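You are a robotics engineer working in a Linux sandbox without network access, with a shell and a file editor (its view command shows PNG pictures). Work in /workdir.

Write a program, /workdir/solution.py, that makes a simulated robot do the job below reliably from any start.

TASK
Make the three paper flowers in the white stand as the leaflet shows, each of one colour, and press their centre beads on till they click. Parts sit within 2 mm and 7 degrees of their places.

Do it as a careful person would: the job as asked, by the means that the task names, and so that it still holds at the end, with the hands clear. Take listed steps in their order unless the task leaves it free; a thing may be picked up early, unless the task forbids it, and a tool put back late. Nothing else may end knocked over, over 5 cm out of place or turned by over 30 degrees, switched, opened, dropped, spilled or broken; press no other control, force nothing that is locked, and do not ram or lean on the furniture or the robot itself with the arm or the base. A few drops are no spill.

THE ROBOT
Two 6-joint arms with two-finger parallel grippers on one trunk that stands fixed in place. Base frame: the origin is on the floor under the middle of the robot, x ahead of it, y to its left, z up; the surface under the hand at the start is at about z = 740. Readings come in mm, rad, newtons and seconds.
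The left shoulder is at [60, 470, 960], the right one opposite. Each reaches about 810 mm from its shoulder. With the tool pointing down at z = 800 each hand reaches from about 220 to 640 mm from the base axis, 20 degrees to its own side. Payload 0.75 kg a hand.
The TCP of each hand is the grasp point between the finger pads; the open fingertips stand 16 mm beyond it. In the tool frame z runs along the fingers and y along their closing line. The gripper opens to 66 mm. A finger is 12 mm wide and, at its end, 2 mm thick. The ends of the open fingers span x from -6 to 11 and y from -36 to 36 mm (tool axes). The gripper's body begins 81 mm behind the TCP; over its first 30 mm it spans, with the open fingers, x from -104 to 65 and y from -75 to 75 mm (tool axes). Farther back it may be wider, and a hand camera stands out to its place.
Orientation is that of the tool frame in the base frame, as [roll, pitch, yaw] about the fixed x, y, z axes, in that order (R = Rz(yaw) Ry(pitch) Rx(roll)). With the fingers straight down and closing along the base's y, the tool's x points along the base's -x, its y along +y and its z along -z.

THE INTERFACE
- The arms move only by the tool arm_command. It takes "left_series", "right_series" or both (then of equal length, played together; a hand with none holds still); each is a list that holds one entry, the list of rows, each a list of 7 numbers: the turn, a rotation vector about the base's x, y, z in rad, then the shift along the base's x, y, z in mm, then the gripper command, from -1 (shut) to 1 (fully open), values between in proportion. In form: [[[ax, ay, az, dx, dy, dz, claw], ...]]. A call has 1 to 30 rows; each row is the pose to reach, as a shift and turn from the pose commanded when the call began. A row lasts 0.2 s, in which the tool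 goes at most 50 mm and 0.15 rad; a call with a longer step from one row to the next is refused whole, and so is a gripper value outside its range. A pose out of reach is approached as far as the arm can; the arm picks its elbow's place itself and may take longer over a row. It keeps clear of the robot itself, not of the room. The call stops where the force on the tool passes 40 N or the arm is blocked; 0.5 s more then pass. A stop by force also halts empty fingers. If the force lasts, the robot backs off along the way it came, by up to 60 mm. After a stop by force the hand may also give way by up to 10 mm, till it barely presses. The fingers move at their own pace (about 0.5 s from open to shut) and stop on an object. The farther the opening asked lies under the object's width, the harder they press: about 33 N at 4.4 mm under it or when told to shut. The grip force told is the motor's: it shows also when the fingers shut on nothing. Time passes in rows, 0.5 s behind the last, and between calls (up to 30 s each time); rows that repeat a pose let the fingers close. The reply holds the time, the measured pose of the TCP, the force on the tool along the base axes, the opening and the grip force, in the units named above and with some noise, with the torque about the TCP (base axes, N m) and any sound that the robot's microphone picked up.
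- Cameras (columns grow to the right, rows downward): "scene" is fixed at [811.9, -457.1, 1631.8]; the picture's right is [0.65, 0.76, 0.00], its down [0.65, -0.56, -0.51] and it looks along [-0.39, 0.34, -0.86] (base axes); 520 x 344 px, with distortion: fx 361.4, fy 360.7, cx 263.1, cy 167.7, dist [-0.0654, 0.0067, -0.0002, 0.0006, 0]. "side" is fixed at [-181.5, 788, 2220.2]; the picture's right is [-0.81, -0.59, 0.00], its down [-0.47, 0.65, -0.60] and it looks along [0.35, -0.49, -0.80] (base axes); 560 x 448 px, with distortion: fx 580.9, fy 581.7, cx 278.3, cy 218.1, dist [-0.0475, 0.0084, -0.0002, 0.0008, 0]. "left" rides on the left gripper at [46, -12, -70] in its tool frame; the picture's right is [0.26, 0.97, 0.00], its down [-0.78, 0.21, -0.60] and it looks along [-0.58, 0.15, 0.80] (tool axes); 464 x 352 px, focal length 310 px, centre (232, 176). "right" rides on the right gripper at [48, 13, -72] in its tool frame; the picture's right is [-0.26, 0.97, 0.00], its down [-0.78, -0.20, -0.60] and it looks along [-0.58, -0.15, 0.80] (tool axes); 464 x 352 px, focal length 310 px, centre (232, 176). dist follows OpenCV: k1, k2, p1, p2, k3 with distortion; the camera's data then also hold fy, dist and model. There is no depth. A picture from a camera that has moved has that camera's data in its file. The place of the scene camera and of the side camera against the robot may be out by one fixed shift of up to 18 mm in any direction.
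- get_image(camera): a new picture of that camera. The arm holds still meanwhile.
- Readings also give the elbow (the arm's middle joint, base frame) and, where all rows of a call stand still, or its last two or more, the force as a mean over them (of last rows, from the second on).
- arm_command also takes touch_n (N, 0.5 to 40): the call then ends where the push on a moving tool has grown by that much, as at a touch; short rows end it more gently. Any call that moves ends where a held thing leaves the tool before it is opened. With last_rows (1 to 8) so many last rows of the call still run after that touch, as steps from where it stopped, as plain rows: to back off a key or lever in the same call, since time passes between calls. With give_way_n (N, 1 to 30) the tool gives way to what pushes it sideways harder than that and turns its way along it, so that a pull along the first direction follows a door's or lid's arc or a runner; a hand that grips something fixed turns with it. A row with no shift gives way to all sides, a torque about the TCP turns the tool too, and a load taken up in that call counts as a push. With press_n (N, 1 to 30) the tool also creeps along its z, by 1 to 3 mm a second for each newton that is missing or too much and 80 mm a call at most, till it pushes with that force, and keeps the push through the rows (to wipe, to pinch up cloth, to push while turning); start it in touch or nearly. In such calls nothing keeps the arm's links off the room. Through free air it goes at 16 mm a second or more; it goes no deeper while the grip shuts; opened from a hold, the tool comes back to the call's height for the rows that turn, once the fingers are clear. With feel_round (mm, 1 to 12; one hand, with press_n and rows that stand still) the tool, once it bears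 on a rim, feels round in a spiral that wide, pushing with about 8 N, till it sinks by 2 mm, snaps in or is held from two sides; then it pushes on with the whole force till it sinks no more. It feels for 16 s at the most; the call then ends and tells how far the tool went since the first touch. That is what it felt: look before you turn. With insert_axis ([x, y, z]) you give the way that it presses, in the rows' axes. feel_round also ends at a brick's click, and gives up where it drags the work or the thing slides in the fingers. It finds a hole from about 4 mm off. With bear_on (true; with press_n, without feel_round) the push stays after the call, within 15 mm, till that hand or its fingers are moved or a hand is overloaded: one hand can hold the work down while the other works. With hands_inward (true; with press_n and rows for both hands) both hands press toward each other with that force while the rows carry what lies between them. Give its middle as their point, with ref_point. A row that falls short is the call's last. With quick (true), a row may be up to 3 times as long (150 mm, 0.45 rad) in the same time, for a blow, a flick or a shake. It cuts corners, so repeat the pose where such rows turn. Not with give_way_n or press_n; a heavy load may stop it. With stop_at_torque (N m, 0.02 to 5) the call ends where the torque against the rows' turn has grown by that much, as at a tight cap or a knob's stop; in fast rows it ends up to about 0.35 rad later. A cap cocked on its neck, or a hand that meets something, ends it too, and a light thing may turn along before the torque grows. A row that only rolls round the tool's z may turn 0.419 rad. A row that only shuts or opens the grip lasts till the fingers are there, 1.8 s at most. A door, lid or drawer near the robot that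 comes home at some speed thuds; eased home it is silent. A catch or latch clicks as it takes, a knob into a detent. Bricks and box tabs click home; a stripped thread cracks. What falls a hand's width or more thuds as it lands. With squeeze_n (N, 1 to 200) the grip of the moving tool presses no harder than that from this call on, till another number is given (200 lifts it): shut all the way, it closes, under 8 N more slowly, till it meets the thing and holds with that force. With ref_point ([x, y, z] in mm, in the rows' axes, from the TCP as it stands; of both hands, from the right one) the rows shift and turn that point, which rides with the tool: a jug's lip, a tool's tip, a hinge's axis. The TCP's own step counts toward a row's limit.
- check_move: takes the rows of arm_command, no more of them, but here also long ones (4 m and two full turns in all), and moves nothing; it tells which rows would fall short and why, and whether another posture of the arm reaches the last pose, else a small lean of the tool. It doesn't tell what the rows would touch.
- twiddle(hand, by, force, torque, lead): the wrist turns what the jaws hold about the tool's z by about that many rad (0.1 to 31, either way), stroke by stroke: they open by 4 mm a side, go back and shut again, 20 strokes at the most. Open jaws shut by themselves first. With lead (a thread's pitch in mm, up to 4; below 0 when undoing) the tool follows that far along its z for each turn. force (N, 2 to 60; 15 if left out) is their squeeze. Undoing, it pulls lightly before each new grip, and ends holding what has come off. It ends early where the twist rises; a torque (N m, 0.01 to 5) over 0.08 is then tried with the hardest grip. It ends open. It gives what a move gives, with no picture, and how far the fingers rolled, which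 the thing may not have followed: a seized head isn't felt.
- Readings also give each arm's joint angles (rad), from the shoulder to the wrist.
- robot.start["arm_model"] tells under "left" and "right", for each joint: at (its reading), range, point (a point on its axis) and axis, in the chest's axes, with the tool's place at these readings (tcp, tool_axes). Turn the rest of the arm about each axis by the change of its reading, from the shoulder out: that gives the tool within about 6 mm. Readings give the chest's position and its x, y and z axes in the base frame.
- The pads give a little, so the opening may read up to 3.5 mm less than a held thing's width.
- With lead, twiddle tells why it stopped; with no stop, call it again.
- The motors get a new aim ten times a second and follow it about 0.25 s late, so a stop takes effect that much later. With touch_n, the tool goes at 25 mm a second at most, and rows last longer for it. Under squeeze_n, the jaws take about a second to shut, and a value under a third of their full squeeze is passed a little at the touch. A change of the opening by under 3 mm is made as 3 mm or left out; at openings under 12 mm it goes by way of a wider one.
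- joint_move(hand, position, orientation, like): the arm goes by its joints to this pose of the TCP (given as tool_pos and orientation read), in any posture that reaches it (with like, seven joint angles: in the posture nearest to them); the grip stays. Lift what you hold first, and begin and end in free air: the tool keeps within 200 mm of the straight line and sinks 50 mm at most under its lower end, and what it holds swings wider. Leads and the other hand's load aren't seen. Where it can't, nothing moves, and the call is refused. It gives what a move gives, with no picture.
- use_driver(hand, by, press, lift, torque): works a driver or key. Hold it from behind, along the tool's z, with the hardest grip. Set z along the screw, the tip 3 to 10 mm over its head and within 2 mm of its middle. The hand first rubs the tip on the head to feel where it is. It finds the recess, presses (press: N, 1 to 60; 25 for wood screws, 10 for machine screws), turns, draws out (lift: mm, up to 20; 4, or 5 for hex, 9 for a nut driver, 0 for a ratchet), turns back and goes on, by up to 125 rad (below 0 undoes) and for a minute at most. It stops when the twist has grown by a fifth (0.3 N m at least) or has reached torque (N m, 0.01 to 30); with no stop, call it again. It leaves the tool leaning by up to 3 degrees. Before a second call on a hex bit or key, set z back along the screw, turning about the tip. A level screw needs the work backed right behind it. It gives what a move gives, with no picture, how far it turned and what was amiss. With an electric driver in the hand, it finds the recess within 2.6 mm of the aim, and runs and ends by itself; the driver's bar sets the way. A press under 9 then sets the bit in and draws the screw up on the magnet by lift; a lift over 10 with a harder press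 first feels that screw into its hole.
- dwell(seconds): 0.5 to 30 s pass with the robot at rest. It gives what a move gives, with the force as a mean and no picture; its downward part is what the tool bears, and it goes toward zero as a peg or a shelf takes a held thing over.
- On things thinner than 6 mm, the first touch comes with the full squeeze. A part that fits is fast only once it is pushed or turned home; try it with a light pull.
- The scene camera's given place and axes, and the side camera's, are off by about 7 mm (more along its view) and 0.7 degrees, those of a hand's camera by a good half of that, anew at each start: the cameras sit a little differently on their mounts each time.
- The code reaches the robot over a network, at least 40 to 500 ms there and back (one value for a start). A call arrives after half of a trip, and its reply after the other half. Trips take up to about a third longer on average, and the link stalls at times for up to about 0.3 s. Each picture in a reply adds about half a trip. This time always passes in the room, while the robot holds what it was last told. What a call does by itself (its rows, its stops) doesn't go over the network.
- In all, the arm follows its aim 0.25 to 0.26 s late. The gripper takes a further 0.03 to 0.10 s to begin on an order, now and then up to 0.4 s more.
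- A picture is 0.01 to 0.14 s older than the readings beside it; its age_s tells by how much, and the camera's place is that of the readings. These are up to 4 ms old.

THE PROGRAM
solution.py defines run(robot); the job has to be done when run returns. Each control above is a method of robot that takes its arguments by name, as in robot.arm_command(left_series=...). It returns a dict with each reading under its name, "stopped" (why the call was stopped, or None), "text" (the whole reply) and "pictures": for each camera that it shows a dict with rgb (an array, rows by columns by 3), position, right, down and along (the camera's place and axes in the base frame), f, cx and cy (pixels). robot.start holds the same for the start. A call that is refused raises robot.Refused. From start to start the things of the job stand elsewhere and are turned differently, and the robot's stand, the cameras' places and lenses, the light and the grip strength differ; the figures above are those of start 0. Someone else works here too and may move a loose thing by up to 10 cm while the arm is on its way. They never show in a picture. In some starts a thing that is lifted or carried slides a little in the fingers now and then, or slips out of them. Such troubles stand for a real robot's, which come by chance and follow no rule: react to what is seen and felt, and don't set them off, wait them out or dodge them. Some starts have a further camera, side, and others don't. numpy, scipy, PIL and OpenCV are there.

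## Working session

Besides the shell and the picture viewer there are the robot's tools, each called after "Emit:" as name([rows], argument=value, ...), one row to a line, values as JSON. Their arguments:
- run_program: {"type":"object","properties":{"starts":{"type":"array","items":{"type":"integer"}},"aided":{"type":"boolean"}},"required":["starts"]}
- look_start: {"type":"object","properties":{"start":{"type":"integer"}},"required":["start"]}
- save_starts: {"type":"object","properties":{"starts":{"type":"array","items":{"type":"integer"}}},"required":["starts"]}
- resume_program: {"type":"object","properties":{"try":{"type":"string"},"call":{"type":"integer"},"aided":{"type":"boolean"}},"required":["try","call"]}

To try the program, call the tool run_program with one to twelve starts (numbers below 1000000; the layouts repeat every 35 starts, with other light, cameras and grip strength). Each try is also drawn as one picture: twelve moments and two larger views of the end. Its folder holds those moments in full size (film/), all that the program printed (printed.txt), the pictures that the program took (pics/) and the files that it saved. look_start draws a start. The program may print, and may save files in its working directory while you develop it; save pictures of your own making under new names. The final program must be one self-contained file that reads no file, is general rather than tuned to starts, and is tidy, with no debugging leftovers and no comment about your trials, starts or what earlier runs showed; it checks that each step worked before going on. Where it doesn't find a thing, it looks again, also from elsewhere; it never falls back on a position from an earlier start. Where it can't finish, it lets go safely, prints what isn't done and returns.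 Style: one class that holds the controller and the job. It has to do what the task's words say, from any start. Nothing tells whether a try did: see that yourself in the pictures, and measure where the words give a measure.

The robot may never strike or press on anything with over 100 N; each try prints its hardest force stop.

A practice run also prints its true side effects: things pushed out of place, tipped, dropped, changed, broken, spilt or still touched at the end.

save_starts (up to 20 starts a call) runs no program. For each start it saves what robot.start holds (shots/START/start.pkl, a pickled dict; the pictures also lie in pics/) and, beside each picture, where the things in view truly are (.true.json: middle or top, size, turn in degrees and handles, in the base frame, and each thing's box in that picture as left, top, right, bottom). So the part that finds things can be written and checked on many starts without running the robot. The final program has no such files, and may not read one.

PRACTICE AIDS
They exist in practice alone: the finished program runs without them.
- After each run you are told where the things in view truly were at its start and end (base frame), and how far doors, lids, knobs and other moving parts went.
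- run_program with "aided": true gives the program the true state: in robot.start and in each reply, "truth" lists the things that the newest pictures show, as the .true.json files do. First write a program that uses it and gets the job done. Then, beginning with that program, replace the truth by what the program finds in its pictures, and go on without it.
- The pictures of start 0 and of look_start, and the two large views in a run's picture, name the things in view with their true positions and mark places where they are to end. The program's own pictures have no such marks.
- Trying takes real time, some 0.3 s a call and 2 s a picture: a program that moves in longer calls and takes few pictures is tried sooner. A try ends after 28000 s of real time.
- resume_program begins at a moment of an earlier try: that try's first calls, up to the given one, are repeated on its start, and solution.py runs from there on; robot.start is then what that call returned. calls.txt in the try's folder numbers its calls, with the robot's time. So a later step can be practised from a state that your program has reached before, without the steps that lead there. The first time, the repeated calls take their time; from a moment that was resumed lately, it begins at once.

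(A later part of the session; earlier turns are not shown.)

Emit:
run_program(starts=[52,53,54,55,56,57,58,59,60,61,62,63], aided=true)

```text
start 52: the program ran to its end; ended at 561 s after 331 calls; force stops 0; side effects: none; picture: runs/032_start52/film.png
truly, at the start (base frame, mm): white flower stand middle [470.0, 76.0, 763.0], turned 52.0 degrees; moss card middle [332.0, -200.0, 757.0], turned -90.0 degrees; flower stem middle [535.0, -285.0, 811.0], turned -90.0 degrees; leaf collar middle [568.0, -199.0, 752.0], turned 103.0 degrees; large petal cup middle [440.0, 350.0, 754.0], turned -90.0 degrees; middle petal cup middle [328.0, 429.0, 754.0], turned -58.0 degrees; small petal cup middle [552.0, 437.0, 754.0], turned 20.0 degrees; flower stem middle [465.0, -285.0, 811.0], turned -90.0 degrees; leaf collar middle [467.0, -236.0, 752.0], turned -88.0 degrees; large petal cup middle [645.0, 296.0, 746.0], turned 2.0 degrees; middle petal cup middle [440.0, 268.0, 754.0], turned -62.0 degrees; small petal cup middle [352.0, 350.0, 754.0], turned -45.0 degrees; flower stem middle [395.0, -285.0, 811.0], turned -90.0 degrees; leaf collar middle [395.0, -200.0, 752.0], turned -90.0 degrees; large petal cup middle [296.0, 258.0, 753.0], turned -177.0 degrees; middle petal cup middle [528.0, 350.0, 754.0], turned -51.0 degrees
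truly, at the end (base frame, mm): white flower stand middle [469.0, 77.0, 763.0], turned 52.0 degrees; moss card middle [468.0, 78.0, 785.0], turned -128.0 degrees; flower stem middle [535.0, -285.0, 811.0], turned -90.0 degrees; leaf collar middle [568.0, -199.0, 752.0], turned 103.0 degrees; large petal cup middle [440.0, 350.0, 754.0], turned -90.0 degrees; middle petal cup middle [319.0, 427.0, 754.0], turned -61.0 degrees; small petal cup middle [552.0, 437.0, 754.0], turned 20.0 degrees; flower stem middle [465.0, -285.0, 811.0], turned -90.0 degrees; leaf collar middle [426.0, 22.0, 852.0], turned -38.0 degrees; large petal cup middle [645.0, 296.0, 746.0], turned 2.0 degrees; middle petal cup middle [440.0, 268.0, 754.0], turned -62.0 degrees; small petal cup middle [352.0, 350.0, 754.0], turned -45.0 degrees; flower stem middle [426.0, 22.0, 811.0], turned -22.0 degrees; leaf collar middle [395.0, -200.0, 752.0], turned -90.0 degrees; large petal cup middle [426.0, 23.0, 861.0], turned -8.0 degrees; middle petal cup middle [426.0, 22.0, 864.0], turned -158.0 degrees
Trouble: the bead isn't where it was.
Trouble: the bead isn't where it was.
Trouble: the bead isn't where it was.
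calls 331 pics 86 clock 560.5 real s 961 cpu 65 MB 272
Not done: the bead of the purple flower.

start 53: the program ran to its end; ended at 760 s after 424 calls; force stops 0; side effects: none; picture: runs/032_start53/film.png
truly, at the start (base frame, mm): white flower stand middle [496.0, 79.0, 763.0], turned 47.0 degrees; moss card middle [382.0, -200.0, 757.0], turned -90.0 degrees; flower stem middle [585.0, -285.0, 811.0], turned -90.0 degrees; leaf collar middle [682.0, -202.0, 744.0], turned 14.0 degrees; large petal cup middle [490.0, 350.0, 754.0], turned -90.0 degrees; middle petal cup middle [374.0, 468.0, 754.0], turned 59.0 degrees; small petal cup middle [550.0, 285.0, 754.0], turned -119.0 degrees; flower stem middle [515.0, -285.0, 811.0], turned -90.0 degrees; leaf collar middle [515.0, -200.0, 752.0], turned -90.0 degrees; large petal cup middle [578.0, 432.0, 754.0], turned -79.0 degrees; middle petal cup middle [490.0, 268.0, 754.0], turned -62.0 degrees; small petal cup middle [402.0, 350.0, 754.0], turned -45.0 degrees; flower stem middle [445.0, -285.0, 811.0], turned -90.0 degrees; leaf collar middle [524.0, -127.0, 752.0], turned 159.0 degrees; large petal cup middle [396.0, 241.0, 754.0], turned -149.0 degrees; middle petal cup middle [578.0, 350.0, 754.0], turned -51.0 degrees
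truly, at the end (base frame, mm): white flower stand middle [476.0, 105.0, 763.0], turned 30.0 degrees; moss card middle [477.0, 105.0, 785.0], turned 30.0 degrees; flower stem middle [585.0, -285.0, 811.0], turned -90.0 degrees; leaf collar middle [682.0, -202.0, 744.0], turned 14.0 degrees; large petal cup middle [490.0, 350.0, 754.0], turned -90.0 degrees; middle petal cup middle [375.0, 468.0, 754.0], turned 59.0 degrees; small petal cup middle [553.0, 283.0, 754.0], turned -128.0 degrees; flower stem middle [515.0, -285.0, 811.0], turned -90.0 degrees; leaf collar middle [476.0, 98.0, 870.0], turned 2.0 degrees; large petal cup middle [475.0, 98.0, 879.0], turned -148.0 degrees; middle petal cup middle [476.0, 97.0, 882.0], turned 1.0 degrees; small petal cup middle [476.0, 97.0, 885.0], turned 34.0 degrees; flower stem middle [476.0, 101.0, 829.0], turned 15.0 degrees; leaf collar middle [524.0, -127.0, 752.0], turned 159.0 degrees; large petal cup middle [396.0, 241.0, 754.0], turned -149.0 degrees; middle petal cup middle [578.0, 350.0, 754.0], turned -51.0 degrees
Trouble: the bead missed the pin.
Trouble: the bead missed the pin.
Trouble: the bead sits badly in the fingers.
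calls 424 pics 101 clock 760.1 real s 1346 cpu 91 MB 383
Not done: the bead of the yellow flower.

start 54: the program ran to its end; ended at 643 s after 363 calls; force stops 0; side effects: none; picture: runs/032_start54/film.png
truly, at the start (base frame, mm): white flower stand middle [365.0, -50.0, 763.0], turned 169.0 degrees; moss card middle [332.0, -350.0, 757.0], turned -90.0 degrees; flower stem middle [535.0, -435.0, 811.0], turned -90.0 degrees; leaf collar middle [576.0, -312.0, 752.0], turned -99.0 degrees; large petal cup middle [440.0, 200.0, 754.0], turned -90.0 degrees; middle petal cup middle [312.0, 314.0, 754.0], turned -87.0 degrees; small petal cup middle [566.0, 91.0, 754.0], turned -61.0 degrees; flower stem middle [465.0, -435.0, 811.0], turned -90.0 degrees; leaf collar middle [323.0, -205.0, 745.0], turned 65.0 degrees; large petal cup middle [528.0, 282.0, 754.0], turned -79.0 degrees; middle petal cup middle [440.0, 118.0, 754.0], turned -62.0 degrees; small petal cup middle [352.0, 200.0, 754.0], turned -45.0 degrees; flower stem middle [395.0, -435.0, 811.0], turned -90.0 degrees; leaf collar middle [395.0, -350.0, 752.0], turned -90.0 degrees; large petal cup middle [310.0, 92.0, 754.0], turned 176.0 degrees; middle petal cup middle [528.0, 200.0, 754.0], turned -51.0 degrees
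truly, at the end (base frame, mm): white flower stand middle [365.0, -50.0, 763.0], turned 169.0 degrees; moss card middle [365.0, -51.0, 785.0], turned -10.0 degrees; flower stem middle [535.0, -435.0, 811.0], turned -90.0 degrees; leaf collar middle [299.0, -36.0, 852.0], turned -41.0 degrees; large petal cup middle [299.0, -35.0, 861.0], turned -131.0 degrees; middle petal cup middle [299.0, -36.0, 864.0], turned 20.0 degrees; small petal cup middle [299.0, -36.0, 867.0], turned 169.0 degrees; flower stem middle [465.0, -435.0, 811.0], turned -90.0 degrees; leaf collar middle [323.0, -205.0, 745.0], turned 66.0 degrees; large petal cup middle [527.0, 284.0, 754.0], turned -79.0 degrees; middle petal cup middle [440.0, 119.0, 754.0], turned -62.0 degrees; small petal cup middle [352.0, 201.0, 754.0], turned -45.0 degrees; flower stem middle [297.0, -37.0, 811.0], turned 154.0 degrees; leaf collar middle [395.0, -350.0, 752.0], turned -90.0 degrees; large petal cup middle [310.0, 93.0, 754.0], turned 176.0 degrees; middle petal cup middle [528.0, 202.0, 754.0], turned -51.0 degrees
Trouble: the fingers missed the small cup.
Trouble: the right arm stopped (stopped in row 4 (right hand): the held thing left the tool; the commanded pos
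The three flowers are made.
calls 363 pics 94 clock 643.1 real s 1059 cpu 78 MB 273

start 55: the program ran to its end; ended at 756 s after 348 calls; force stops 0; side effects: none; picture: runs/032_start55/film.png
truly, at the start (base frame, mm): white flower stand middle [455.0, -89.0, 763.0], turned -90.0 degrees; moss card middle [318.0, -356.0, 757.0], turned -89.0 degrees; flower stem middle [523.0, -436.0, 811.0], turned -89.0 degrees; leaf collar middle [589.0, -374.0, 744.0], turned -65.0 degrees; large petal cup middle [440.0, 200.0, 754.0], turned -90.0 degrees; middle petal cup middle [383.0, 316.0, 754.0], turned -171.0 degrees; small petal cup middle [530.0, 96.0, 754.0], turned 43.0 degrees; flower stem middle [453.0, -438.0, 811.0], turned -89.0 degrees; leaf collar middle [556.0, -156.0, 744.0], turned 0.0 degrees; large petal cup middle [639.0, 197.0, 746.0], turned -29.0 degrees; middle petal cup middle [326.0, 15.0, 746.0], turned -7.0 degrees; small petal cup middle [352.0, 200.0, 754.0], turned -45.0 degrees; flower stem middle [383.0, -440.0, 811.0], turned -89.0 degrees; leaf collar middle [426.0, -350.0, 752.0], turned 106.0 degrees; large petal cup middle [427.0, 80.0, 754.0], turned -156.0 degrees; middle petal cup middle [528.0, 200.0, 754.0], turned -51.0 degrees
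truly, at the end (base frame, mm): white flower stand middle [455.0, -89.0, 763.0], turned -90.0 degrees; moss card middle [455.0, -90.0, 785.0], turned 90.0 degrees; flower stem middle [455.0, -159.0, 811.0], turned -50.0 degrees; leaf collar middle [589.0, -374.0, 744.0], turned -65.0 degrees; large petal cup middle [440.0, 200.0, 754.0], turned -90.0 degrees; middle petal cup middle [383.0, 316.0, 754.0], turned -171.0 degrees; small petal cup middle [523.0, 69.0, 750.0], turned 27.0 degrees; flower stem middle [452.0, -438.0, 811.0], turned -89.0 degrees; leaf collar middle [556.0, -156.0, 744.0], turned 0.0 degrees; large petal cup middle [639.0, 197.0, 746.0], turned -29.0 degrees; middle petal cup middle [326.0, 15.0, 746.0], turned -7.0 degrees; small petal cup middle [352.0, 200.0, 754.0], turned -45.0 degrees; flower stem middle [382.0, -440.0, 811.0], turned -89.0 degrees; leaf collar middle [455.0, -159.0, 852.0], turned -120.0 degrees; large petal cup middle [454.0, -160.0, 861.0], turned -150.0 degrees; middle petal cup middle [455.0, -160.0, 864.0], turned 60.0 degrees
The three flowers are made.
calls 348 pics 81 clock 756.3 real s 1194 cpu 91 MB 345

start 56: the program ran to its end; ended at 683 s after 367 calls; force stops 0; side effects: none; picture: runs/032_start56/film.png
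truly, at the start (base frame, mm): white flower stand middle [399.0, 41.0, 763.0], turned -91.0 degrees; moss card middle [332.0, -250.0, 757.0], turned -90.0 degrees; flower stem middle [535.0, -335.0, 811.0], turned -90.0 degrees; leaf collar middle [589.0, -268.0, 745.0], turned 38.0 degrees; large petal cup middle [437.0, 223.0, 755.0], turned 23.0 degrees; middle petal cup middle [355.0, 408.0, 754.0], turned -73.0 degrees; small petal cup middle [569.0, 134.0, 746.0], turned 113.0 degrees; flower stem middle [465.0, -335.0, 811.0], turned -90.0 degrees; leaf collar middle [462.0, -218.0, 752.0], turned 179.0 degrees; large petal cup middle [571.0, 246.0, 754.0], turned 127.0 degrees; middle petal cup middle [293.0, 309.0, 750.0], turned 172.0 degrees; small petal cup middle [355.0, 326.0, 754.0], turned -45.0 degrees; flower stem middle [395.0, -335.0, 811.0], turned -90.0 degrees; leaf collar middle [395.0, -250.0, 752.0], turned -90.0 degrees; large petal cup middle [299.0, 144.0, 746.0], turned -100.0 degrees; middle petal cup middle [531.0, 326.0, 754.0], turned -51.0 degrees
truly, at the end (base frame, mm): white flower stand middle [399.0, 40.0, 763.0], turned -91.0 degrees; moss card middle [398.0, 41.0, 785.0], turned 89.0 degrees; flower stem middle [535.0, -335.0, 811.0], turned -90.0 degrees; leaf collar middle [589.0, -268.0, 745.0], turned 38.0 degrees; large petal cup middle [437.0, 223.0, 755.0], turned 23.0 degrees; middle petal cup middle [355.0, 408.0, 754.0], turned -73.0 degrees; small petal cup middle [569.0, 134.0, 746.0], turned 113.0 degrees; flower stem middle [465.0, -335.0, 811.0], turned -90.0 degrees; leaf collar middle [398.0, 41.0, 870.0], turned -60.0 degrees; large petal cup middle [398.0, 40.0, 879.0], turned 89.0 degrees; middle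 petal cup middle [398.0, 40.0, 882.0], turned -120.0 degrees; small petal cup middle [398.0, 41.0, 885.0], turned 30.0 degrees; flower stem middle [398.0, 40.0, 829.0], turned -14.0 degrees; leaf collar middle [395.0, -250.0, 752.0], turned -90.0 degrees; large petal cup middle [299.0, 144.0, 746.0], turned -100.0 degrees; middle petal cup middle [531.0, 326.0, 754.0], turned -51.0 degrees
Trouble: the left arm stopped (stopped in row 7 (left hand): the held thing left the tool; the commanded pose 
Trouble: the left arm stopped (stopped in row 8 (left hand): the held thing left the tool; the commanded pose 
Trouble: the fingertips don't get behind the bead.
calls 367 pics 82 clock 683.2 real s 1092 cpu 59 MB 275
Not done: the bead of the yellow flower.

start 57: the program ran to its end; ended at 727 s after 367 calls; force stops 0; side effects: none; picture: runs/032_start57/film.png
truly, at the start (base frame, mm): white flower stand middle [500.0, -12.0, 763.0], turned -148.0 degrees; moss card middle [332.0, -300.0, 757.0], turned -90.0 degrees; flower stem middle [535.0, -385.0, 811.0], turned -90.0 degrees; leaf collar middle [535.0, -300.0, 752.0], turned -90.0 degrees; large petal cup middle [440.0, 250.0, 754.0], turned -90.0 degrees; middle petal cup middle [292.0, 347.0, 750.0], turned 70.0 degrees; small petal cup middle [572.0, 144.0, 754.0], turned 169.0 degrees; flower stem middle [465.0, -385.0, 811.0], turned -90.0 degrees; leaf collar middle [314.0, -154.0, 745.0], turned -151.0 degrees; large petal cup middle [704.0, 284.0, 746.0], turned 135.0 degrees; middle petal cup middle [440.0, 168.0, 754.0], turned -62.0 degrees; small petal cup middle [352.0, 250.0, 754.0], turned -45.0 degrees; flower stem middle [395.0, -385.0, 811.0], turned -90.0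 degrees; leaf collar middle [395.0, -300.0, 752.0], turned -90.0 degrees; large petal cup middle [295.0, 85.0, 746.0], turned -7.0 degrees; middle petal cup middle [528.0, 250.0, 754.0], turned -51.0 degrees
truly, at the end (base frame, mm): white flower stand middle [499.0, -13.0, 763.0], turned -148.0 degrees; moss card middle [499.0, -13.0, 785.0], turned 32.0 degrees; flower stem middle [535.0, -385.0, 811.0], turned -90.0 degrees; leaf collar middle [535.0, -300.0, 752.0], turned -90.0 degrees; large petal cup middle [558.0, 25.0, 861.0], turned 151.0 degrees; middle petal cup middle [558.0, 24.0, 864.0], turned -119.0 degrees; small petal cup middle [558.0, 24.0, 867.0], turned 151.0 degrees; flower stem middle [465.0, -385.0, 811.0], turned -90.0 degrees; leaf collar middle [558.0, 25.0, 852.0], turned -59.0 degrees; large petal cup middle [704.0, 284.0, 746.0], turned 135.0 degrees; middle petal cup middle [440.0, 168.0, 754.0], turned -62.0 degrees; small petal cup middle [352.0, 250.0, 754.0], turned -45.0 degrees; flower stem middle [558.0, 24.0, 811.0], turned 2.0 degrees; leaf collar middle [395.0, -300.0, 752.0], turned -90.0 degrees; large petal cup middle [295.0, 85.0, 746.0], turned -7.0 degrees; middle petal cup middle [528.0, 250.0, 754.0], turned -51.0 degrees
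Trouble: the fingers missed the middle cup.
Trouble: the small cup sits badly in the fingers.
The three flowers are made.
calls 367 pics 85 clock 727.3 real s 1169 cpu 76 MB 381

start 58: the program ran to its end; ended at 658 s after 371 calls; force stops 0; side effects: none; picture: runs/032_start58/film.png
truly, at the start (base frame, mm): white flower stand middle [480.0, 40.0, 763.0], turned 5.0 degrees; moss card middle [332.0, -250.0, 757.0], turned -90.0 degrees; flower stem middle [535.0, -335.0, 811.0], turned -90.0 degrees; leaf collar middle [571.0, -232.0, 752.0], turned -137.0 degrees; large petal cup middle [310.0, 106.0, 746.0], turned -80.0 degrees; middle petal cup middle [383.0, 409.0, 754.0], turned -100.0 degrees; small petal cup middle [660.0, 292.0, 746.0], turned -62.0 degrees; flower stem middle [465.0, -335.0, 811.0], turned -90.0 degrees; leaf collar middle [441.0, -164.0, 752.0], turned 9.0 degrees; large petal cup middle [528.0, 382.0, 754.0], turned -79.0 degrees; middle petal cup middle [440.0, 218.0, 754.0], turned -62.0 degrees; small petal cup middle [352.0, 300.0, 754.0], turned -45.0 degrees; flower stem middle [395.0, -335.0, 811.0], turned -90.0 degrees; leaf collar middle [395.0, -250.0, 752.0], turned -90.0 degrees; large petal cup middle [330.0, 206.0, 754.0], turned 78.0 degrees; middle petal cup middle [528.0, 300.0, 754.0], turned -51.0 degrees
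truly, at the end (base frame, mm): white flower stand middle [480.0, 40.0, 763.0], turned 5.0 degrees; moss card middle [480.0, 41.0, 785.0], turned 5.0 degrees; flower stem middle [535.0, -335.0, 811.0], turned -90.0 degrees; leaf collar middle [571.0, -232.0, 752.0], turned -137.0 degrees; large petal cup middle [260.0, -480.0, 746.0], turned -112.0 degrees; middle petal cup middle [383.0, 409.0, 754.0], turned -100.0 degrees; small petal cup middle [660.0, 292.0, 746.0], turned -62.0 degrees; flower stem middle [465.0, -335.0, 811.0], turned -90.0 degrees; leaf collar middle [410.0, 34.0, 852.0], turned -146.0 degrees; large petal cup middle [528.0, 382.0, 754.0], turned -79.0 degrees; middle petal cup middle [440.0, 218.0, 754.0], turned -62.0 degrees; small petal cup middle [352.0, 300.0, 754.0], turned -45.0 degrees; flower stem middle [410.0, 34.0, 811.0], turned -11.0 degrees; leaf collar middle [395.0, -250.0, 752.0], turned -90.0 degrees; large petal cup middle [410.0, 35.0, 861.0], turned -175.0 degrees; middle petal cup middle [410.0, 35.0, 864.0], turned -85.0 degrees
The three flowers are made.
calls 371 pics 103 clock 657.6 real s 1038 cpu 71 MB 272

start 59: the program ran to its end; ended at 827 s after 445 calls; force stops 0; side effects: none; picture: runs/032_start59/film.png
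truly, at the start (base frame, mm): white flower stand middle [497.0, 7.0, 763.0], turned -155.0 degrees; moss card middle [332.0, -300.0, 757.0], turned -90.0 degrees; flower stem middle [535.0, -385.0, 811.0], turned -90.0 degrees; leaf collar middle [535.0, -300.0, 752.0], turned -90.0 degrees; large petal cup middle [305.0, 52.0, 746.0], turned -8.0 degrees; middle petal cup middle [375.0, 354.0, 754.0], turned -154.0 degrees; small petal cup middle [697.0, 256.0, 746.0], turned 75.0 degrees; flower stem middle [465.0, -385.0, 811.0], turned -90.0 degrees; leaf collar middle [465.0, -300.0, 752.0], turned -90.0 degrees; large petal cup middle [534.0, 335.0, 754.0], turned -80.0 degrees; middle petal cup middle [483.0, 135.0, 754.0], turned -97.0 degrees; small petal cup middle [357.0, 256.0, 754.0], turned -46.0 degrees; flower stem middle [395.0, -385.0, 811.0], turned -90.0 degrees; leaf collar middle [395.0, -300.0, 752.0], turned -90.0 degrees; large petal cup middle [322.0, 153.0, 754.0], turned 81.0 degrees; middle petal cup middle [533.0, 253.0, 754.0], turned -52.0 degrees
truly, at the end (base frame, mm): white flower stand middle [497.0, 7.0, 763.0], turned -155.0 degrees; moss card middle [496.0, 8.0, 785.0], turned 25.0 degrees; flower stem middle [535.0, -385.0, 811.0], turned -90.0 degrees; leaf collar middle [535.0, -300.0, 752.0], turned -90.0 degrees; large petal cup middle [305.0, 52.0, 746.0], turned -8.0 degrees; middle petal cup middle [374.0, 355.0, 754.0], turned -153.0 degrees; small petal cup middle [697.0, 256.0, 746.0], turned 75.0 degrees; flower stem middle [465.0, -385.0, 811.0], turned -90.0 degrees; leaf collar middle [500.0, 15.0, 870.0], turned 69.0 degrees; large petal cup middle [500.0, 15.0, 879.0], turned 159.0 degrees; middle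 petal cup middle [500.0, 15.0, 882.0], turned -49.0 degrees; small petal cup middle [500.0, 16.0, 885.0], turned -144.0 degrees; flower stem middle [499.0, 11.0, 829.0], turned 10.0 degrees; leaf collar middle [395.0, -300.0, 752.0], turned -90.0 degrees; large petal cup middle [322.0, 153.0, 754.0], turned 81.0 degrees; middle petal cup middle [532.0, 253.0, 754.0], turned -52.0 degrees
calls 445 pics 103 clock 827.0 real s 1390 cpu 70 MB 324
Not done: the bead of the yellow flower.

start 60: the program ran to its end; ended at 571 s after 328 calls; force stops 0; side effects: none; picture: runs/032_start60/film.png
truly, at the start (base frame, mm): white flower stand middle [325.0, -61.0, 763.0], turned -6.0 degrees; moss card middle [282.0, -300.0, 757.0], turned -90.0 degrees; flower stem middle [485.0, -385.0, 811.0], turned -90.0 degrees; leaf collar middle [521.0, -159.0, 745.0], turned -59.0 degrees; large petal cup middle [390.0, 250.0, 754.0], turned -90.0 degrees; middle petal cup middle [311.0, 369.0, 754.0], turned 128.0 degrees; small petal cup middle [582.0, 220.0, 746.0], turned 13.0 degrees; flower stem middle [415.0, -385.0, 811.0], turned -90.0 degrees; leaf collar middle [415.0, -300.0, 752.0], turned -90.0 degrees; large petal cup middle [637.0, 321.0, 746.0], turned -122.0 degrees; middle petal cup middle [491.0, 52.0, 746.0], turned -142.0 degrees; small petal cup middle [302.0, 250.0, 754.0], turned -45.0 degrees; flower stem middle [345.0, -385.0, 811.0], turned -90.0 degrees; leaf collar middle [345.0, -300.0, 752.0], turned -90.0 degrees; large petal cup middle [277.0, 71.0, 746.0], turned -83.0 degrees; middle petal cup middle [478.0, 250.0, 754.0], turned -51.0 degrees
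truly, at the end (base frame, mm): white flower stand middle [325.0, -61.0, 763.0], turned -6.0 degrees; moss card middle [325.0, -61.0, 785.0], turned -6.0 degrees; flower stem middle [485.0, -385.0, 811.0], turned -90.0 degrees; leaf collar middle [255.0, -53.0, 852.0], turned 23.0 degrees; large petal cup middle [255.0, -53.0, 861.0], turned -6.0 degrees; middle petal cup middle [255.0, -54.0, 864.0], turned 144.0 degrees; small petal cup middle [255.0, -54.0, 867.0], turned -7.0 degrees; flower stem middle [415.0, -385.0, 811.0], turned -90.0 degrees; leaf collar middle [415.0, -300.0, 752.0], turned -90.0 degrees; large petal cup middle [637.0, 321.0, 746.0], turned -122.0 degrees; middle petal cup middle [475.0, 61.0, 746.0], turned -161.0 degrees; small petal cup middle [302.0, 250.0, 754.0], turned -45.0 degrees; flower stem middle [255.0, -53.0, 811.0], turned 158.0 degrees; leaf collar middle [345.0, -300.0, 752.0], turned -90.0 degrees; large petal cup middle [277.0, 71.0, 746.0], turned -83.0 degrees; middle petal cup middle [478.0, 250.0, 754.0], turned -51.0 degrees
The three flowers are made.
calls 328 pics 81 clock 571.2 real s 949 cpu 72 MB 272

start 61: the program ran to its end; ended at 765 s after 415 calls; force stops 0; side effects: none; picture: runs/032_start61/film.png
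truly, at the start (base frame, mm): white flower stand middle [422.0, 104.0, 763.0], turned -177.0 degrees; moss card middle [374.0, -203.0, 757.0], turned -90.0 degrees; flower stem middle [578.0, -287.0, 811.0], turned -90.0 degrees; leaf collar middle [606.0, -201.0, 752.0], turned 112.0 degrees; large petal cup middle [494.0, 353.0, 754.0], turned -93.0 degrees; middle petal cup middle [387.0, 465.0, 754.0], turned -100.0 degrees; small petal cup middle [627.0, 247.0, 754.0], turned 173.0 degrees; flower stem middle [508.0, -287.0, 811.0], turned -90.0 degrees; leaf collar middle [507.0, -202.0, 752.0], turned -90.0 degrees; large petal cup middle [599.0, 172.0, 746.0], turned -158.0 degrees; middle petal cup middle [528.0, 279.0, 754.0], turned -84.0 degrees; small petal cup middle [406.0, 357.0, 754.0], turned -48.0 degrees; flower stem middle [438.0, -288.0, 811.0], turned -90.0 degrees; leaf collar middle [437.0, -203.0, 752.0], turned -90.0 degrees; large petal cup middle [369.0, 228.0, 752.0], turned 19.0 degrees; middle petal cup middle [581.0, 349.0, 754.0], turned -54.0 degrees
truly, at the end (base frame, mm): white flower stand middle [422.0, 104.0, 763.0], turned -177.0 degrees; moss card middle [421.0, 105.0, 785.0], turned 3.0 degrees; flower stem middle [578.0, -287.0, 811.0], turned -90.0 degrees; leaf collar middle [606.0, -201.0, 752.0], turned 112.0 degrees; large petal cup middle [493.0, 353.0, 754.0], turned -93.0 degrees; middle petal cup middle [386.0, 465.0, 754.0], turned -100.0 degrees; small petal cup middle [624.0, 247.0, 754.0], turned 159.0 degrees; flower stem middle [508.0, -287.0, 811.0], turned -90.0 degrees; leaf collar middle [507.0, -202.0, 752.0], turned -90.0 degrees; large petal cup middle [599.0, 172.0, 746.0], turned -158.0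 degrees; middle petal cup middle [527.0, 279.0, 754.0], turned -84.0 degrees; small petal cup middle [405.0, 357.0, 754.0], turned -48.0 degrees; flower stem middle [353.0, 100.0, 811.0], turned 91.0 degrees; leaf collar middle [352.0, 100.0, 852.0], turned -27.0 degrees; large petal cup middle [352.0, 99.0, 861.0], turned 2.0 degrees; middle petal cup middle [353.0, 100.0, 864.0], turned -88.0 degrees
Trouble: the left arm stopped (stopped in row 6 (left hand): the held thing left the tool; the commanded pose 
A small cup has left the hand.
The three flowers are made.
calls 415 pics 103 clock 765.1 real s 1200 cpu 70 MB 365

start 62: the program ran to its end; ended at 726 s after 343 calls; force stops 0; side effects: none; picture: runs/032_start62/film.png
truly, at the start (base frame, mm): white flower stand middle [464.0, -55.0, 763.0], turned -146.0 degrees; moss card middle [367.0, -309.0, 757.0], turned -88.0 degrees; flower stem middle [573.0, -385.0, 811.0], turned -88.0 degrees; leaf collar middle [667.0, -269.0, 744.0], turned 97.0 degrees; large petal cup middle [490.0, 250.0, 754.0], turned -90.0 degrees; middle petal cup middle [342.0, 323.0, 751.0], turned -109.0 degrees; small petal cup middle [563.0, 184.0, 754.0], turned -51.0 degrees; flower stem middle [503.0, -388.0, 811.0], turned -88.0 degrees; leaf collar middle [509.0, -253.0, 752.0], turned 127.0 degrees; large petal cup middle [681.0, 324.0, 746.0], turned 122.0 degrees; middle petal cup middle [485.0, 139.0, 754.0], turned -36.0 degrees; small petal cup middle [402.0, 250.0, 754.0], turned -45.0 degrees; flower stem middle [433.0, -391.0, 811.0], turned -88.0 degrees; leaf collar middle [430.0, -306.0, 752.0], turned -88.0 degrees; large petal cup middle [347.0, 114.0, 749.0], turned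 42.0 degrees; middle petal cup middle [578.0, 250.0, 754.0], turned -51.0 degrees
truly, at the end (base frame, mm): white flower stand middle [464.0, -55.0, 763.0], turned -146.0 degrees; moss card middle [465.0, -55.0, 785.0], turned 34.0 degrees; flower stem middle [573.0, -385.0, 811.0], turned -88.0 degrees; leaf collar middle [667.0, -269.0, 744.0], turned 97.0 degrees; large petal cup middle [490.0, 250.0, 754.0], turned -90.0 degrees; middle petal cup middle [342.0, 323.0, 751.0], turned -109.0 degrees; small petal cup middle [563.0, 184.0, 754.0], turned -51.0 degrees; flower stem middle [503.0, -388.0, 811.0], turned -88.0 degrees; leaf collar middle [464.0, -54.0, 870.0], turned -175.0 degrees; large petal cup middle [464.0, -54.0, 879.0], turned 95.0 degrees; middle petal cup middle [464.0, -54.0, 882.0], turned 5.0 degrees; small petal cup middle [464.0, -54.0, 885.0], turned 95.0 degrees; flower stem middle [464.0, -55.0, 829.0], turned -37.0 degrees; leaf collar middle [431.0, -305.0, 752.0], turned -87.0 degrees; large petal cup middle [347.0, 114.0, 749.0], turned 42.0 degrees; middle petal cup middle [578.0, 250.0, 754.0], turned -51.0 degrees
The three flowers are made.
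calls 343 pics 83 clock 726.0 real s 1135 cpu 65 MB 380

start 63: the program ran to its end; ended at 609 s after 339 calls; force stops 0; side effects: none; picture: runs/032_start63/film.png
truly, at the start (base frame, mm): white flower stand middle [449.0, 63.0, 763.0], turned -148.0 degrees; moss card middle [382.0, -250.0, 757.0], turned -90.0 degrees; flower stem middle [585.0, -335.0, 811.0], turned -90.0 degrees; leaf collar middle [626.0, -93.0, 744.0], turned 144.0 degrees; large petal cup middle [490.0, 300.0, 754.0], turned -90.0 degrees; middle petal cup middle [429.0, 380.0, 754.0], turned -73.0 degrees; small petal cup middle [640.0, 136.0, 746.0], turned 37.0 degrees; flower stem middle [515.0, -335.0, 811.0], turned -90.0 degrees; leaf collar middle [434.0, -102.0, 744.0], turned -141.0 degrees; large petal cup middle [703.0, 340.0, 746.0], turned -157.0 degrees; middle petal cup middle [490.0, 218.0, 754.0], turned -62.0 degrees; small petal cup middle [402.0, 300.0, 754.0], turned -45.0 degrees; flower stem middle [445.0, -335.0, 811.0], turned -90.0 degrees; leaf collar middle [539.0, -85.0, 744.0], turned -125.0 degrees; large petal cup middle [368.0, 218.0, 754.0], turned 80.0 degrees; middle petal cup middle [578.0, 300.0, 754.0], turned -51.0 degrees
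truly, at the end (base frame, mm): white flower stand middle [449.0, 63.0, 763.0], turned -148.0 degrees; moss card middle [449.0, 63.0, 785.0], turned 32.0 degrees; flower stem middle [585.0, -335.0, 811.0], turned -90.0 degrees; leaf collar middle [626.0, -93.0, 744.0], turned 144.0 degrees; large petal cup middle [508.0, 99.0, 861.0], turned -149.0 degrees; middle petal cup middle [509.0, 100.0, 864.0], turned 1.0 degrees; small petal cup middle [508.0, 100.0, 867.0], turned 31.0 degrees; flower stem middle [515.0, -335.0, 811.0], turned -90.0 degrees; leaf collar middle [434.0, -102.0, 744.0], turned -141.0 degrees; large petal cup middle [701.0, 341.0, 746.0], turned -135.0 degrees; middle petal cup middle [490.0, 218.0, 754.0], turned -62.0 degrees; small petal cup middle [402.0, 300.0, 754.0], turned -45.0 degrees; flower stem middle [508.0, 100.0, 811.0], turned 16.0 degrees; leaf collar middle [509.0, 100.0, 852.0], turned 61.0 degrees; large petal cup middle [368.0, 218.0, 754.0], turned 80.0 degrees; middle petal cup middle [578.0, 300.0, 754.0], turned -51.0 degrees
Trouble: the right arm stopped (stopped in row 5 (right hand): the held thing left the tool; the commanded pos
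A card has left the hand.
Trouble: the fingers don't get round the small cup.
The three flowers are made.
calls 339 pics 83 clock 609.4 real s 962 cpu 79 MB 372
```

```bash
cd /workdir; for s in 52 53 54 55 56 57 58 59 60 61 62 63; do echo "--- $s"; awk '/^== call.* bead /{f=1} /TEST/{f=0} f' runs/032_start$s/trace.txt | grep -E "^(bead|bloom|straddle|touch|press|eased|depth|Trouble|  \[)" | sed 's/ tilt/ t/;s/False/F/;s/True/T/' | cut -c1-110 | awk '/^press/{printf "%s | ", $2" "$3" "$4" "$5" "$6" "$7; next} {print}' | sed 's/\[ /[/g' | cut -c1-260 | head -30; done
```

```text
--- 52
depth 6.0
bead purple [0.4  0.5 -0. ] miss 0.15 F
bloom purple [0.6 0.6 0.6] spin 0.3 miss 0.04
straddle right [426.9, 21.2, 900.9] t 20.0 az 75 yaw 75.0 [0.2 -0.2  0. ] miss 0.47 7.2
Trouble: the bead isn't where it was.
bead purple [0.3 -0.5  0. ] miss 0.30 F
bead purple [-0.1  0.2 -0. ] miss 0.19 F
bloom purple [0.3  0.3 -0.3] spin 0.3 miss 0.03
straddle right [426.7, 21.3, 900.9] t 20.0 az 75 yaw 75.0 [0.  -0.3  0. ] miss 0.34 6.1
Trouble: the bead isn't where it was.
bead purple [0.5 -0.8  0. ] miss 0.22 F
bloom purple [0.7  0.8 -0.1] spin 0.5 miss 0.06
straddle right [427.1, 20.3, 900.9] t 20.0 az 75 yaw 75.0 [0.  0.7 0. ] miss 0.44 6.1
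Trouble: the bead isn't where it was.
--- 53
depth 6.0
Trouble: the bead missed the pin.
depth 2.9
Trouble: the bead missed the pin.
Trouble: the bead sits badly in the fingers.
--- 54
depth 6.0
bead pink [-0.4  0.7  0. ] miss 0.06 F
bloom pink [-0.2  0.1 -0.2] spin -0.4 miss 0.04
straddle right [289.9, -39.0, 902.2] t 0.0 az 0 yaw 120.0 [-0.1 -0.7  0. ] miss 0.08 7.1
touch [-0.2 -0.1  1.7] 7.1
0 F [0. 0. 0.] 7.1 | 3 F [-0.3 -1.5 -0.5] 7.1 | 6 F [-0.2 -1.3 -0.5] 7.1 | 9 F [-0.8 -1.2 -1.5] 7.1 | 12 F [-0.3 -1.1 -2.5] 7.1 | 15 F [0.3 -0.4 -2.8] | 18 F [-0.2 -0.5 -3.1] 7.1 | 21 F [0.3 0.4 -4. | 24 F [0.6 1.5 -4.2] | eased [1.4  1.6 -2. ]
bead pink [-0.3  1.9 -0. ] miss 0.08 F
bloom pink [0.   0.8 -0.3] spin -0.4 miss 0.05
straddle right [291.2, -38.3, 902.2] t 0.0 az 0 yaw 120.0 [0.3  0.1 -0. ] miss 0.09 6.4
touch [0.8 1.2 2.7] 6.4
0 F [0. 0. 0.] 6.4 | 3 F [-0.5 -0.6 -2.9] 6.4 | 6 F [-1. -1.7 -3.9] 6.9 | 9 F [-0.9 -1.4 -4.3] 7.0 | 12 F [-0.4 0.2 -4.8] 7.1 |   [346] heard: snap
15 T [-0.1 1. -6. ] | eased [-0.  -0.1 -5.3]
  [348] stopped in row 4 (right hand): the held thing left the tool; the commanded pose is now the measured on
Trouble: the right arm stopped (stopped in row 4 (right hand): the held thing left the tool; the commanded pos
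bead pink [1.3 0.1 0. ] miss 0.10 T
bloom pink [-0.1  1.1 -0.4] spin -0.4 miss 0.05
bead pink [0.1 0.2 0. ] miss 0.09 T
bloom pink [-0.1  1.  -0.7] spin -0.3 miss 0.05
--- 55
depth 6.0
bead purple [0.2 0.1 0. ] miss 0.15 F
bloom purple [-0.6 -0.6  0.2] spin -0.0 miss 0.03
straddle right [457.8, -158.1, 902.2] t 0.0 az 0 yaw -60.0 [-0.7  1.7  0. ] miss 0.10 6.4
touch [0.3 -0.3  1. ] 6.4
0 F [0. 0. 0.] 6.4 | 3 F [-1.7 0. 0.1] 6.4 | 6 F [-2.6 -0.3 -0.3] 6.4 | 9 F [-3.4 1.5 -0.5] 6.4 | 12 F [-2.5 2. -0.9] 6.7 | 15 F [-0.6 0.9 -1. ] |   [323] heard: snap
18 T [-0.1 1.6 -2.1] 6.7 | eased [-1.   0.5 -1.5]
bead purple [-1.   1.5  0. ] miss 0.12 T
bloom purple [0.1 -1.5 -0.2] spin 0.4 miss 0.12
bead purple [-0.2 -0.   0. ] miss 0.12 T
bloom purple [0.1 -1.4 -0.6] spin 0.5 miss 0.13
--- 56
depth 6.0
bead yellow [0.5 -0.3  0. ] miss 0.04 F
bloom yellow [1.3 -0.4 -0.1] spin -0.4 miss 0.03
straddle left [402.9, 41.6, 920.2] t 0.0 az 0 yaw -90.0 [1.  -0.5  0. ] miss 0.19 6.5
touch [0.  0.4 0.2] 6.5
0 F [0. 0. 0.] 6.5 | 3 F [0. 1.2 -1.4] | 6 F [-1.1 1.2 -2. ] | 9 F [-0.5 1.4 -2. ] | 12 F [0.3 0.6 -2.5] | 15 F [0.6 -0. -2.9] |   [283] heard: snap
18 T [0.8 -1.3 -4.2] |   [284] stopped in row 7 (left hand): the held thing left the tool; the commanded pose is now the measured one
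Trouble: the left arm stopped (stopped in row 7 (left hand): the held thing left the tool; the commanded pose 
bead yellow [1.3 -0.8  0. ] miss 0.23 F
bloom yellow [0.8 -0.4 -0.7] spin -0.2 miss 0.04
straddle left [404.3, 40.9, 920.2] t 0.0 az 0 yaw -90.0 [-0.1 -0.1  0. ] miss 0.22 6.5
touch [0.4 -0.4  1.7] 6.5
0 F [0. 0. 0.] 6.5 | 3 F [0.7 0.1 -0.3] | 6 F [0.1 1. -3.2] | 9 F [-0.2 1.8 -4. ] | 12 F [1.1 0.9 -4.4] | 15 F [1.6 0.3 -4.5] | 18 F [0.9 0.1 -4.5] | 21 F [2. -0.9 -4.8] | 24 F [0.7 0.2 -4.8] | eased [0.9  0.2 -4.2]
bead yellow [0.1 -2.2  0. ] miss 0.20 F
bloom yellow [0.7 -0.4 -0.8] spin -0.3 miss 0.04
straddle left [403.4, 40.7, 920.2] t 0.0 az 0 yaw -90.0 [-0.1  0.4  0. ] miss 0.21 6.5
touch [-0.2  0.3 -0.4] 6.5
0 F [0. 0. 0.] 6.5 | 3 F [-0.2 0.4 0.2] 6.5 | 6 F [1. -0.5 0. | 9 F [0.6 0.3 -1.6] | 12 F [0.7 0.9 -4.2] | 15 F [-0.3 2.2 -4.5] 7.2 | 18 F [0.3 0.9 -4.6] | 21 F [1.1 0.2 -5.1] |   [327] stopped in row 8 (left hand): the held thing left the tool; the commanded 
Trouble: the left arm stopped (stopped in row 8 (left hand): the held thing left the tool; the commanded pose 
bead yellow [0.2 -1.8  0. ] miss 0.28 F
bead yellow [0.2 -2.   0. ] miss 0.10 F
bloom yellow [0.8 -0.6 -0. ] spin 0.2 miss 0.03
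straddle left [403.5, 40.9, 920.2] t 0.0 az 0 yaw -90.0 [0.1 -0.   0. ] miss 0.22 7.6
touch [0.1  0.4 -1.1] 7.6
0 F [0. 0. 0.] 7.6 | 3 F [-0.5 0.6 -1.1] 6.1 | 6 F [-0.9 2.6 -1. ] | 9 F [-0.5 1.4 -1.2] 6.1 | 12 F [0.7 0.7 -1.6] | 15 F [1. 0.3 -1.7] | 18 F [1.9 -1.3 -1.8] | 21 F [1.1 0.1 -1.8] | 24 F [0.4 0.9 -2.1] | eased [-1.1 -0.4 -1.2]
--- 57
depth 5.3
bead pink [-0.6  0.1  0. ] miss 0.02 F
bloom pink [-0.1  0.3 -0.5] spin 0.2 miss 0.03
straddle left [556.8, 27.0, 899.9] t 30.0 az -30 yaw -30.0 [-0.  -0.8 -0. ] miss 0.09 7.2
touch [-0.5  1.3 -3.4] 7.2
0 F [0. 0. 0.] 7.2 | 3 F [-2.3 -0.2 -2.1] 7.5 | 6 F [-1.3 -0. -3.1] 7.8 | 9 F [-1.5 0.4 -3.7] 7.8 |   [357] heard: snap
12 T [-2. 0.8 -4.9] 8.1 | eased [0.9  0.3 -4.6]
bead pink [-0.4 -0.6  0. ] miss 0.01 T
bloom pink [0.4 0.4 0.2] spin -0.7 miss 0.03
bead pink [-0.2 -0.   0. ] miss 0.02 T
bloom pink [0.4 0.4 0.1] spin -0.6 miss 0.03
--- 58
depth 6.0
bead purple [0.1 0.2 0. ] miss 0.12 F
bloom purple [-0.3  0.4 -0.1] spin 0.2 miss 0.03
straddle right [407.0, 26.3, 900.9] t 20.0 az 75 yaw 75.0 [-0.4 -0.3  0. ] miss 0.18 7.1
touch [0.  -0.3 -1.2] 7.1
0 F [0. 0. 0.] 7.1 | 3 F [1.5 -0.5 -1.2] | 6 F [0.7 -3.1 -2.9] | 9 F [0.3 -4.3 -3.3] | 12 F [0.2 -3.2 -3.5] | 15 F [1.6 -1.4 -4. | 18 F [2.1 -1.1 -4.3] |   [295] heard: snap
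21 T [1.3 -2.4 -5.3] | eased [0.7 -0.6 -3.8]
bead purple [-1.1 -0.7  0. ] miss 0.11 T
bloom purple [-0.4  0.4  0.3] spin -0.1 miss 0.03
bead purple [-0.2 -0.1  0. ] miss 0.11 T
bloom purple [-0.4  0.2  0. ] spin -0.0 miss 0.03
--- 59
depth 5.6
bead yellow [-0.2 -0.5  0. ] miss 0.02 F
bloom yellow [-0.5  0.1  1.1] spin 0.0 miss 0.03
straddle right [496.8, 1.1, 917.9] t 30.0 az 60 yaw 60.0 [0.2  0.1 -0. ] miss 0.04 7.0
touch [1.4 0.6 3.6] 7.0
0 F [0. 0. 0.] 7.0 | 3 F [-2.1 -3.4 -9.5] 7.0 | eased [-2.   -1.8 -10. ]
bead yellow [-0.5  0.5  0. ] miss 0.02 F
bloom yellow [-0.1 -0.1  1. ] spin 0.5 miss 0.03
straddle right [496.5, 1.6, 917.9] t 30.0 az 60 yaw 60.0 [-0.1  0.2 -0. ] miss 0.04 6.1
touch [0.1 -0.6  2.1] 6.1
0 F [0. 0. 0.] 6.1 | 3 F [0.6 -1.5 -3.8] | 6 F [0.5 -4.1 -11.2] | eased [-1.   -1.3 -10.9]
bead yellow [0.2 -0.5  0. ] miss 0.02 F
bloom yellow [0.1 -0.1  1.3] spin 4.7 miss 0.04
straddle right [496.8, 1.1, 917.9] t 30.0 az 60 yaw 60.0 [-0.4  0.3 -0. ] miss 0.04 6.1
touch [-1.3 -1.3 -2.1] 6.1
0 F [0. 0. 0.] 6.1 | 3 F [-1.2 -3.1 -5.4] 6.1 | eased [-1.4 -2.3 -6. ]
bead yellow [2.7 7.5 0. ] miss 0.01 F
bloom yellow [-0.1 -0.3  0.8] spin 5.5 miss 0.03
straddle right [499.6, 8.6, 917.9] t 30.0 az 60 yaw 60.0 [-0.3 -0.   0. ] miss 0.05 6.5
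touch [-0.6 -1.6 -3.5] 6.5
0 F [0. 0. 0.] 6.5 | 3 F [-1.1 -2.7 -1.5] 6.5 | 6 F [-1.5 -4.7 -2.3] 6.5 | 9 F [0.4 -6. -8.2] | eased [-1.  -2.1 -4.1]
bead yellow [1.5 8.8 0. ] miss 0.03 F
bloom yellow [0.2 -0.3  0.9] spin 13.3 miss 0.03
straddle right [499.7, 10.2, 917.9] t 30.0 az 60 yaw 60.0 [-0.2 -0.2  0. ] miss 0.04 6.9
touch [0.  -0.4 -0.1] 7.0
0 F [0. 0. 0.] 6.9 | 3 F [-1.7 -2.4 -2.5] 6.9 | 6 F [-3. -4.5 -4. ] | 9 F [-0.2 -3.2 -7.7] 7.0 | eased [0.8 -0.9 -1.5]
bead yellow [1.4 8.7 0. ] miss 0.03 F
bloom yellow [-0.7 -1.2  0.9] spin 13.5 miss 0.03
straddle right [499.6, 10.2, 917.9] t 30.0 az 60 yaw 60.0 [0.3 -0.2  0. ] miss 0.03 7.8
touch [-1.2 -0.5 -2.3] 7.9
--- 60
depth 5.9
bead pink [-0.1 -0.2  0. ] miss 0.06 F
bloom pink [-0.2  0.4 -1.4] spin 0.2 miss 0.03
straddle right [256.1, -57.6, 902.2] t 0.0 az 0 yaw 165.0 [0.5 -0.4  0. ] miss 0.09 6.2
touch [0.  -0.4 -0.5] 6.2
0 F [0. 0. 0.] 6.2 | 3 F [0.8 1.5 -0.6] | 6 F [-0.3 -1.3 -2. ] | 9 F [-0.2 -1.2 -2.3] 6.2 | 12 F [-0.4 -1.5 -2.7] 6.2 | 15 F [0.1 -0.8 -3.6] | 18 F [1. -0.3 -3.6] | 21 F [1.2 0.3 -3.8] | 24 F [1.3 0.3 -3.9] |   [297] heard: snap
eased [0.6  1.1 -3.6]
bead pink [-0.2 -0.3  0. ] miss 0.11 T
bloom pink [-0.4  0.2 -0.8] spin -0.0 miss 0.04
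bead pink [-0.1 -0.1  0. ] miss 0.11 T
bloom pink [-0.3  0.2 -1. ] spin -0.0 miss 0.04
--- 61
depth 3.9
bead purple [0.3 1.  0. ] miss 0.11 F
bloom purple [-0.3 -0.5 -0. ] spin -0.6 miss 0.03
straddle left [354.5, 97.9, 902.2] t 0.0 az 0 yaw 15.0 [1.2 -1.1 -0. ] miss 0.15 7.2
touch [1.  -0.5 -1.9] 7.2
0 F [0. 0. 0.] 7.2 | 3 F [1.4 -0.3 -1.3] | 6 F [1.2 -1. -1.5] | 9 F [0.5 -0.4 -1.6] | 12 F [-0.1 0.1 -2.7] 7.2 | 15 F [-0.9 0.6 -2.7] 7.2 | 18 F [-1.5 1.2 -2.9] 7.2 | 21 F [-0.9 0.7 -3. ] | 24 F [-0.3 -0.5 -3.3] 7.2 |   [377] heard: snap
eased [-1.2  0.1 -2.3]
bead purple [1.  -1.7 -0. ] miss 0.15 T
bloom purple [-0.4 -1.  -2.8] spin -2.1 miss 0.11
bead purple [0. -0. -0.] miss 0.17 T
bloom purple [-0.5 -0.9 -3. ] spin -2.1 miss 0.10
--- 62
depth 5.7
bead yellow [0.3 0.1 0. ] miss 0.05 F
bloom yellow [-0.  -0.2 -0.1] spin 0.1 miss 0.03
straddle right [463.0, -58.1, 919.6] t 10.0 az 15 yaw 15.0 [-0.3  0.2  0. ] miss 0.08 7.0
touch [-0.5 -0.1  0.5] 7.0
0 F [0. 0. 0.] 7.0 | 3 F [-1.1 -0.9 -0.4] 7.0 | 6 F [-3.1 -0.8 -1.9] 7.0 | 9 F [-2.6 1.3 -2. ] | 12 F [-1.5 0.7 -2.6] 7.0 | 15 F [1.4 -1.8 -2.7] | 18 F [0.5 -1.2 -3.2] | 21 F [0.1 -1.4 -3.3] | 24 F [-0.1 -1. -3.6] 7.2 |   [333] heard: snap
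eased [2.1 -0.3 -2.8]
bead yellow [-1.  -0.3  0. ] miss 0.10 T
bloom yellow [0.5  0.2 -0.2] spin 1.1 miss 0.04
bead yellow [-0.2 -0.1  0. ] miss 0.10 T
bloom yellow [0.5  0.2 -0.4] spin 1.0 miss 0.04
--- 63
depth 6.0
bead pink [-0.1 -0.1 -0. ] miss 0.11 F
bloom pink [-0.  -1.  -0.8] spin -0.5 miss 0.03
straddle left [508.7, 99.1, 901.6] t 10.0 az -15 yaw -15.0 [-0.3 -0.5 -0. ] miss 0.12 7.6
touch [-0.6  0.5 -0.8] 7.6
0 F [0. 0. 0.] 7.6 | 3 F [-1.7 0.6 -0.5] 8.0 | 6 F [-2.4 0.4 -0.6] 8.0 | 9 F [-2.6 0.7 -0.6] 8.0 | 12 F [-1.2 -1.3 -1.1] 8.0 | 15 F [-0.9 -1.4 -1.4] 8.0 |   [318] heard: snap
18 T [0.8 -0.5 -2.3] | eased [0.8  2.5 -2. ]
bead pink [0.2 -0.4 -0. ] miss 0.17 T
bloom pink [-0.4 -0.9 -1.6] spin -0.9 miss 0.03
bead pink [-0. -0. -0.] miss 0.17 T
bloom pink [-0.4 -0.9 -1.8] spin -0.8 miss 0.03
```

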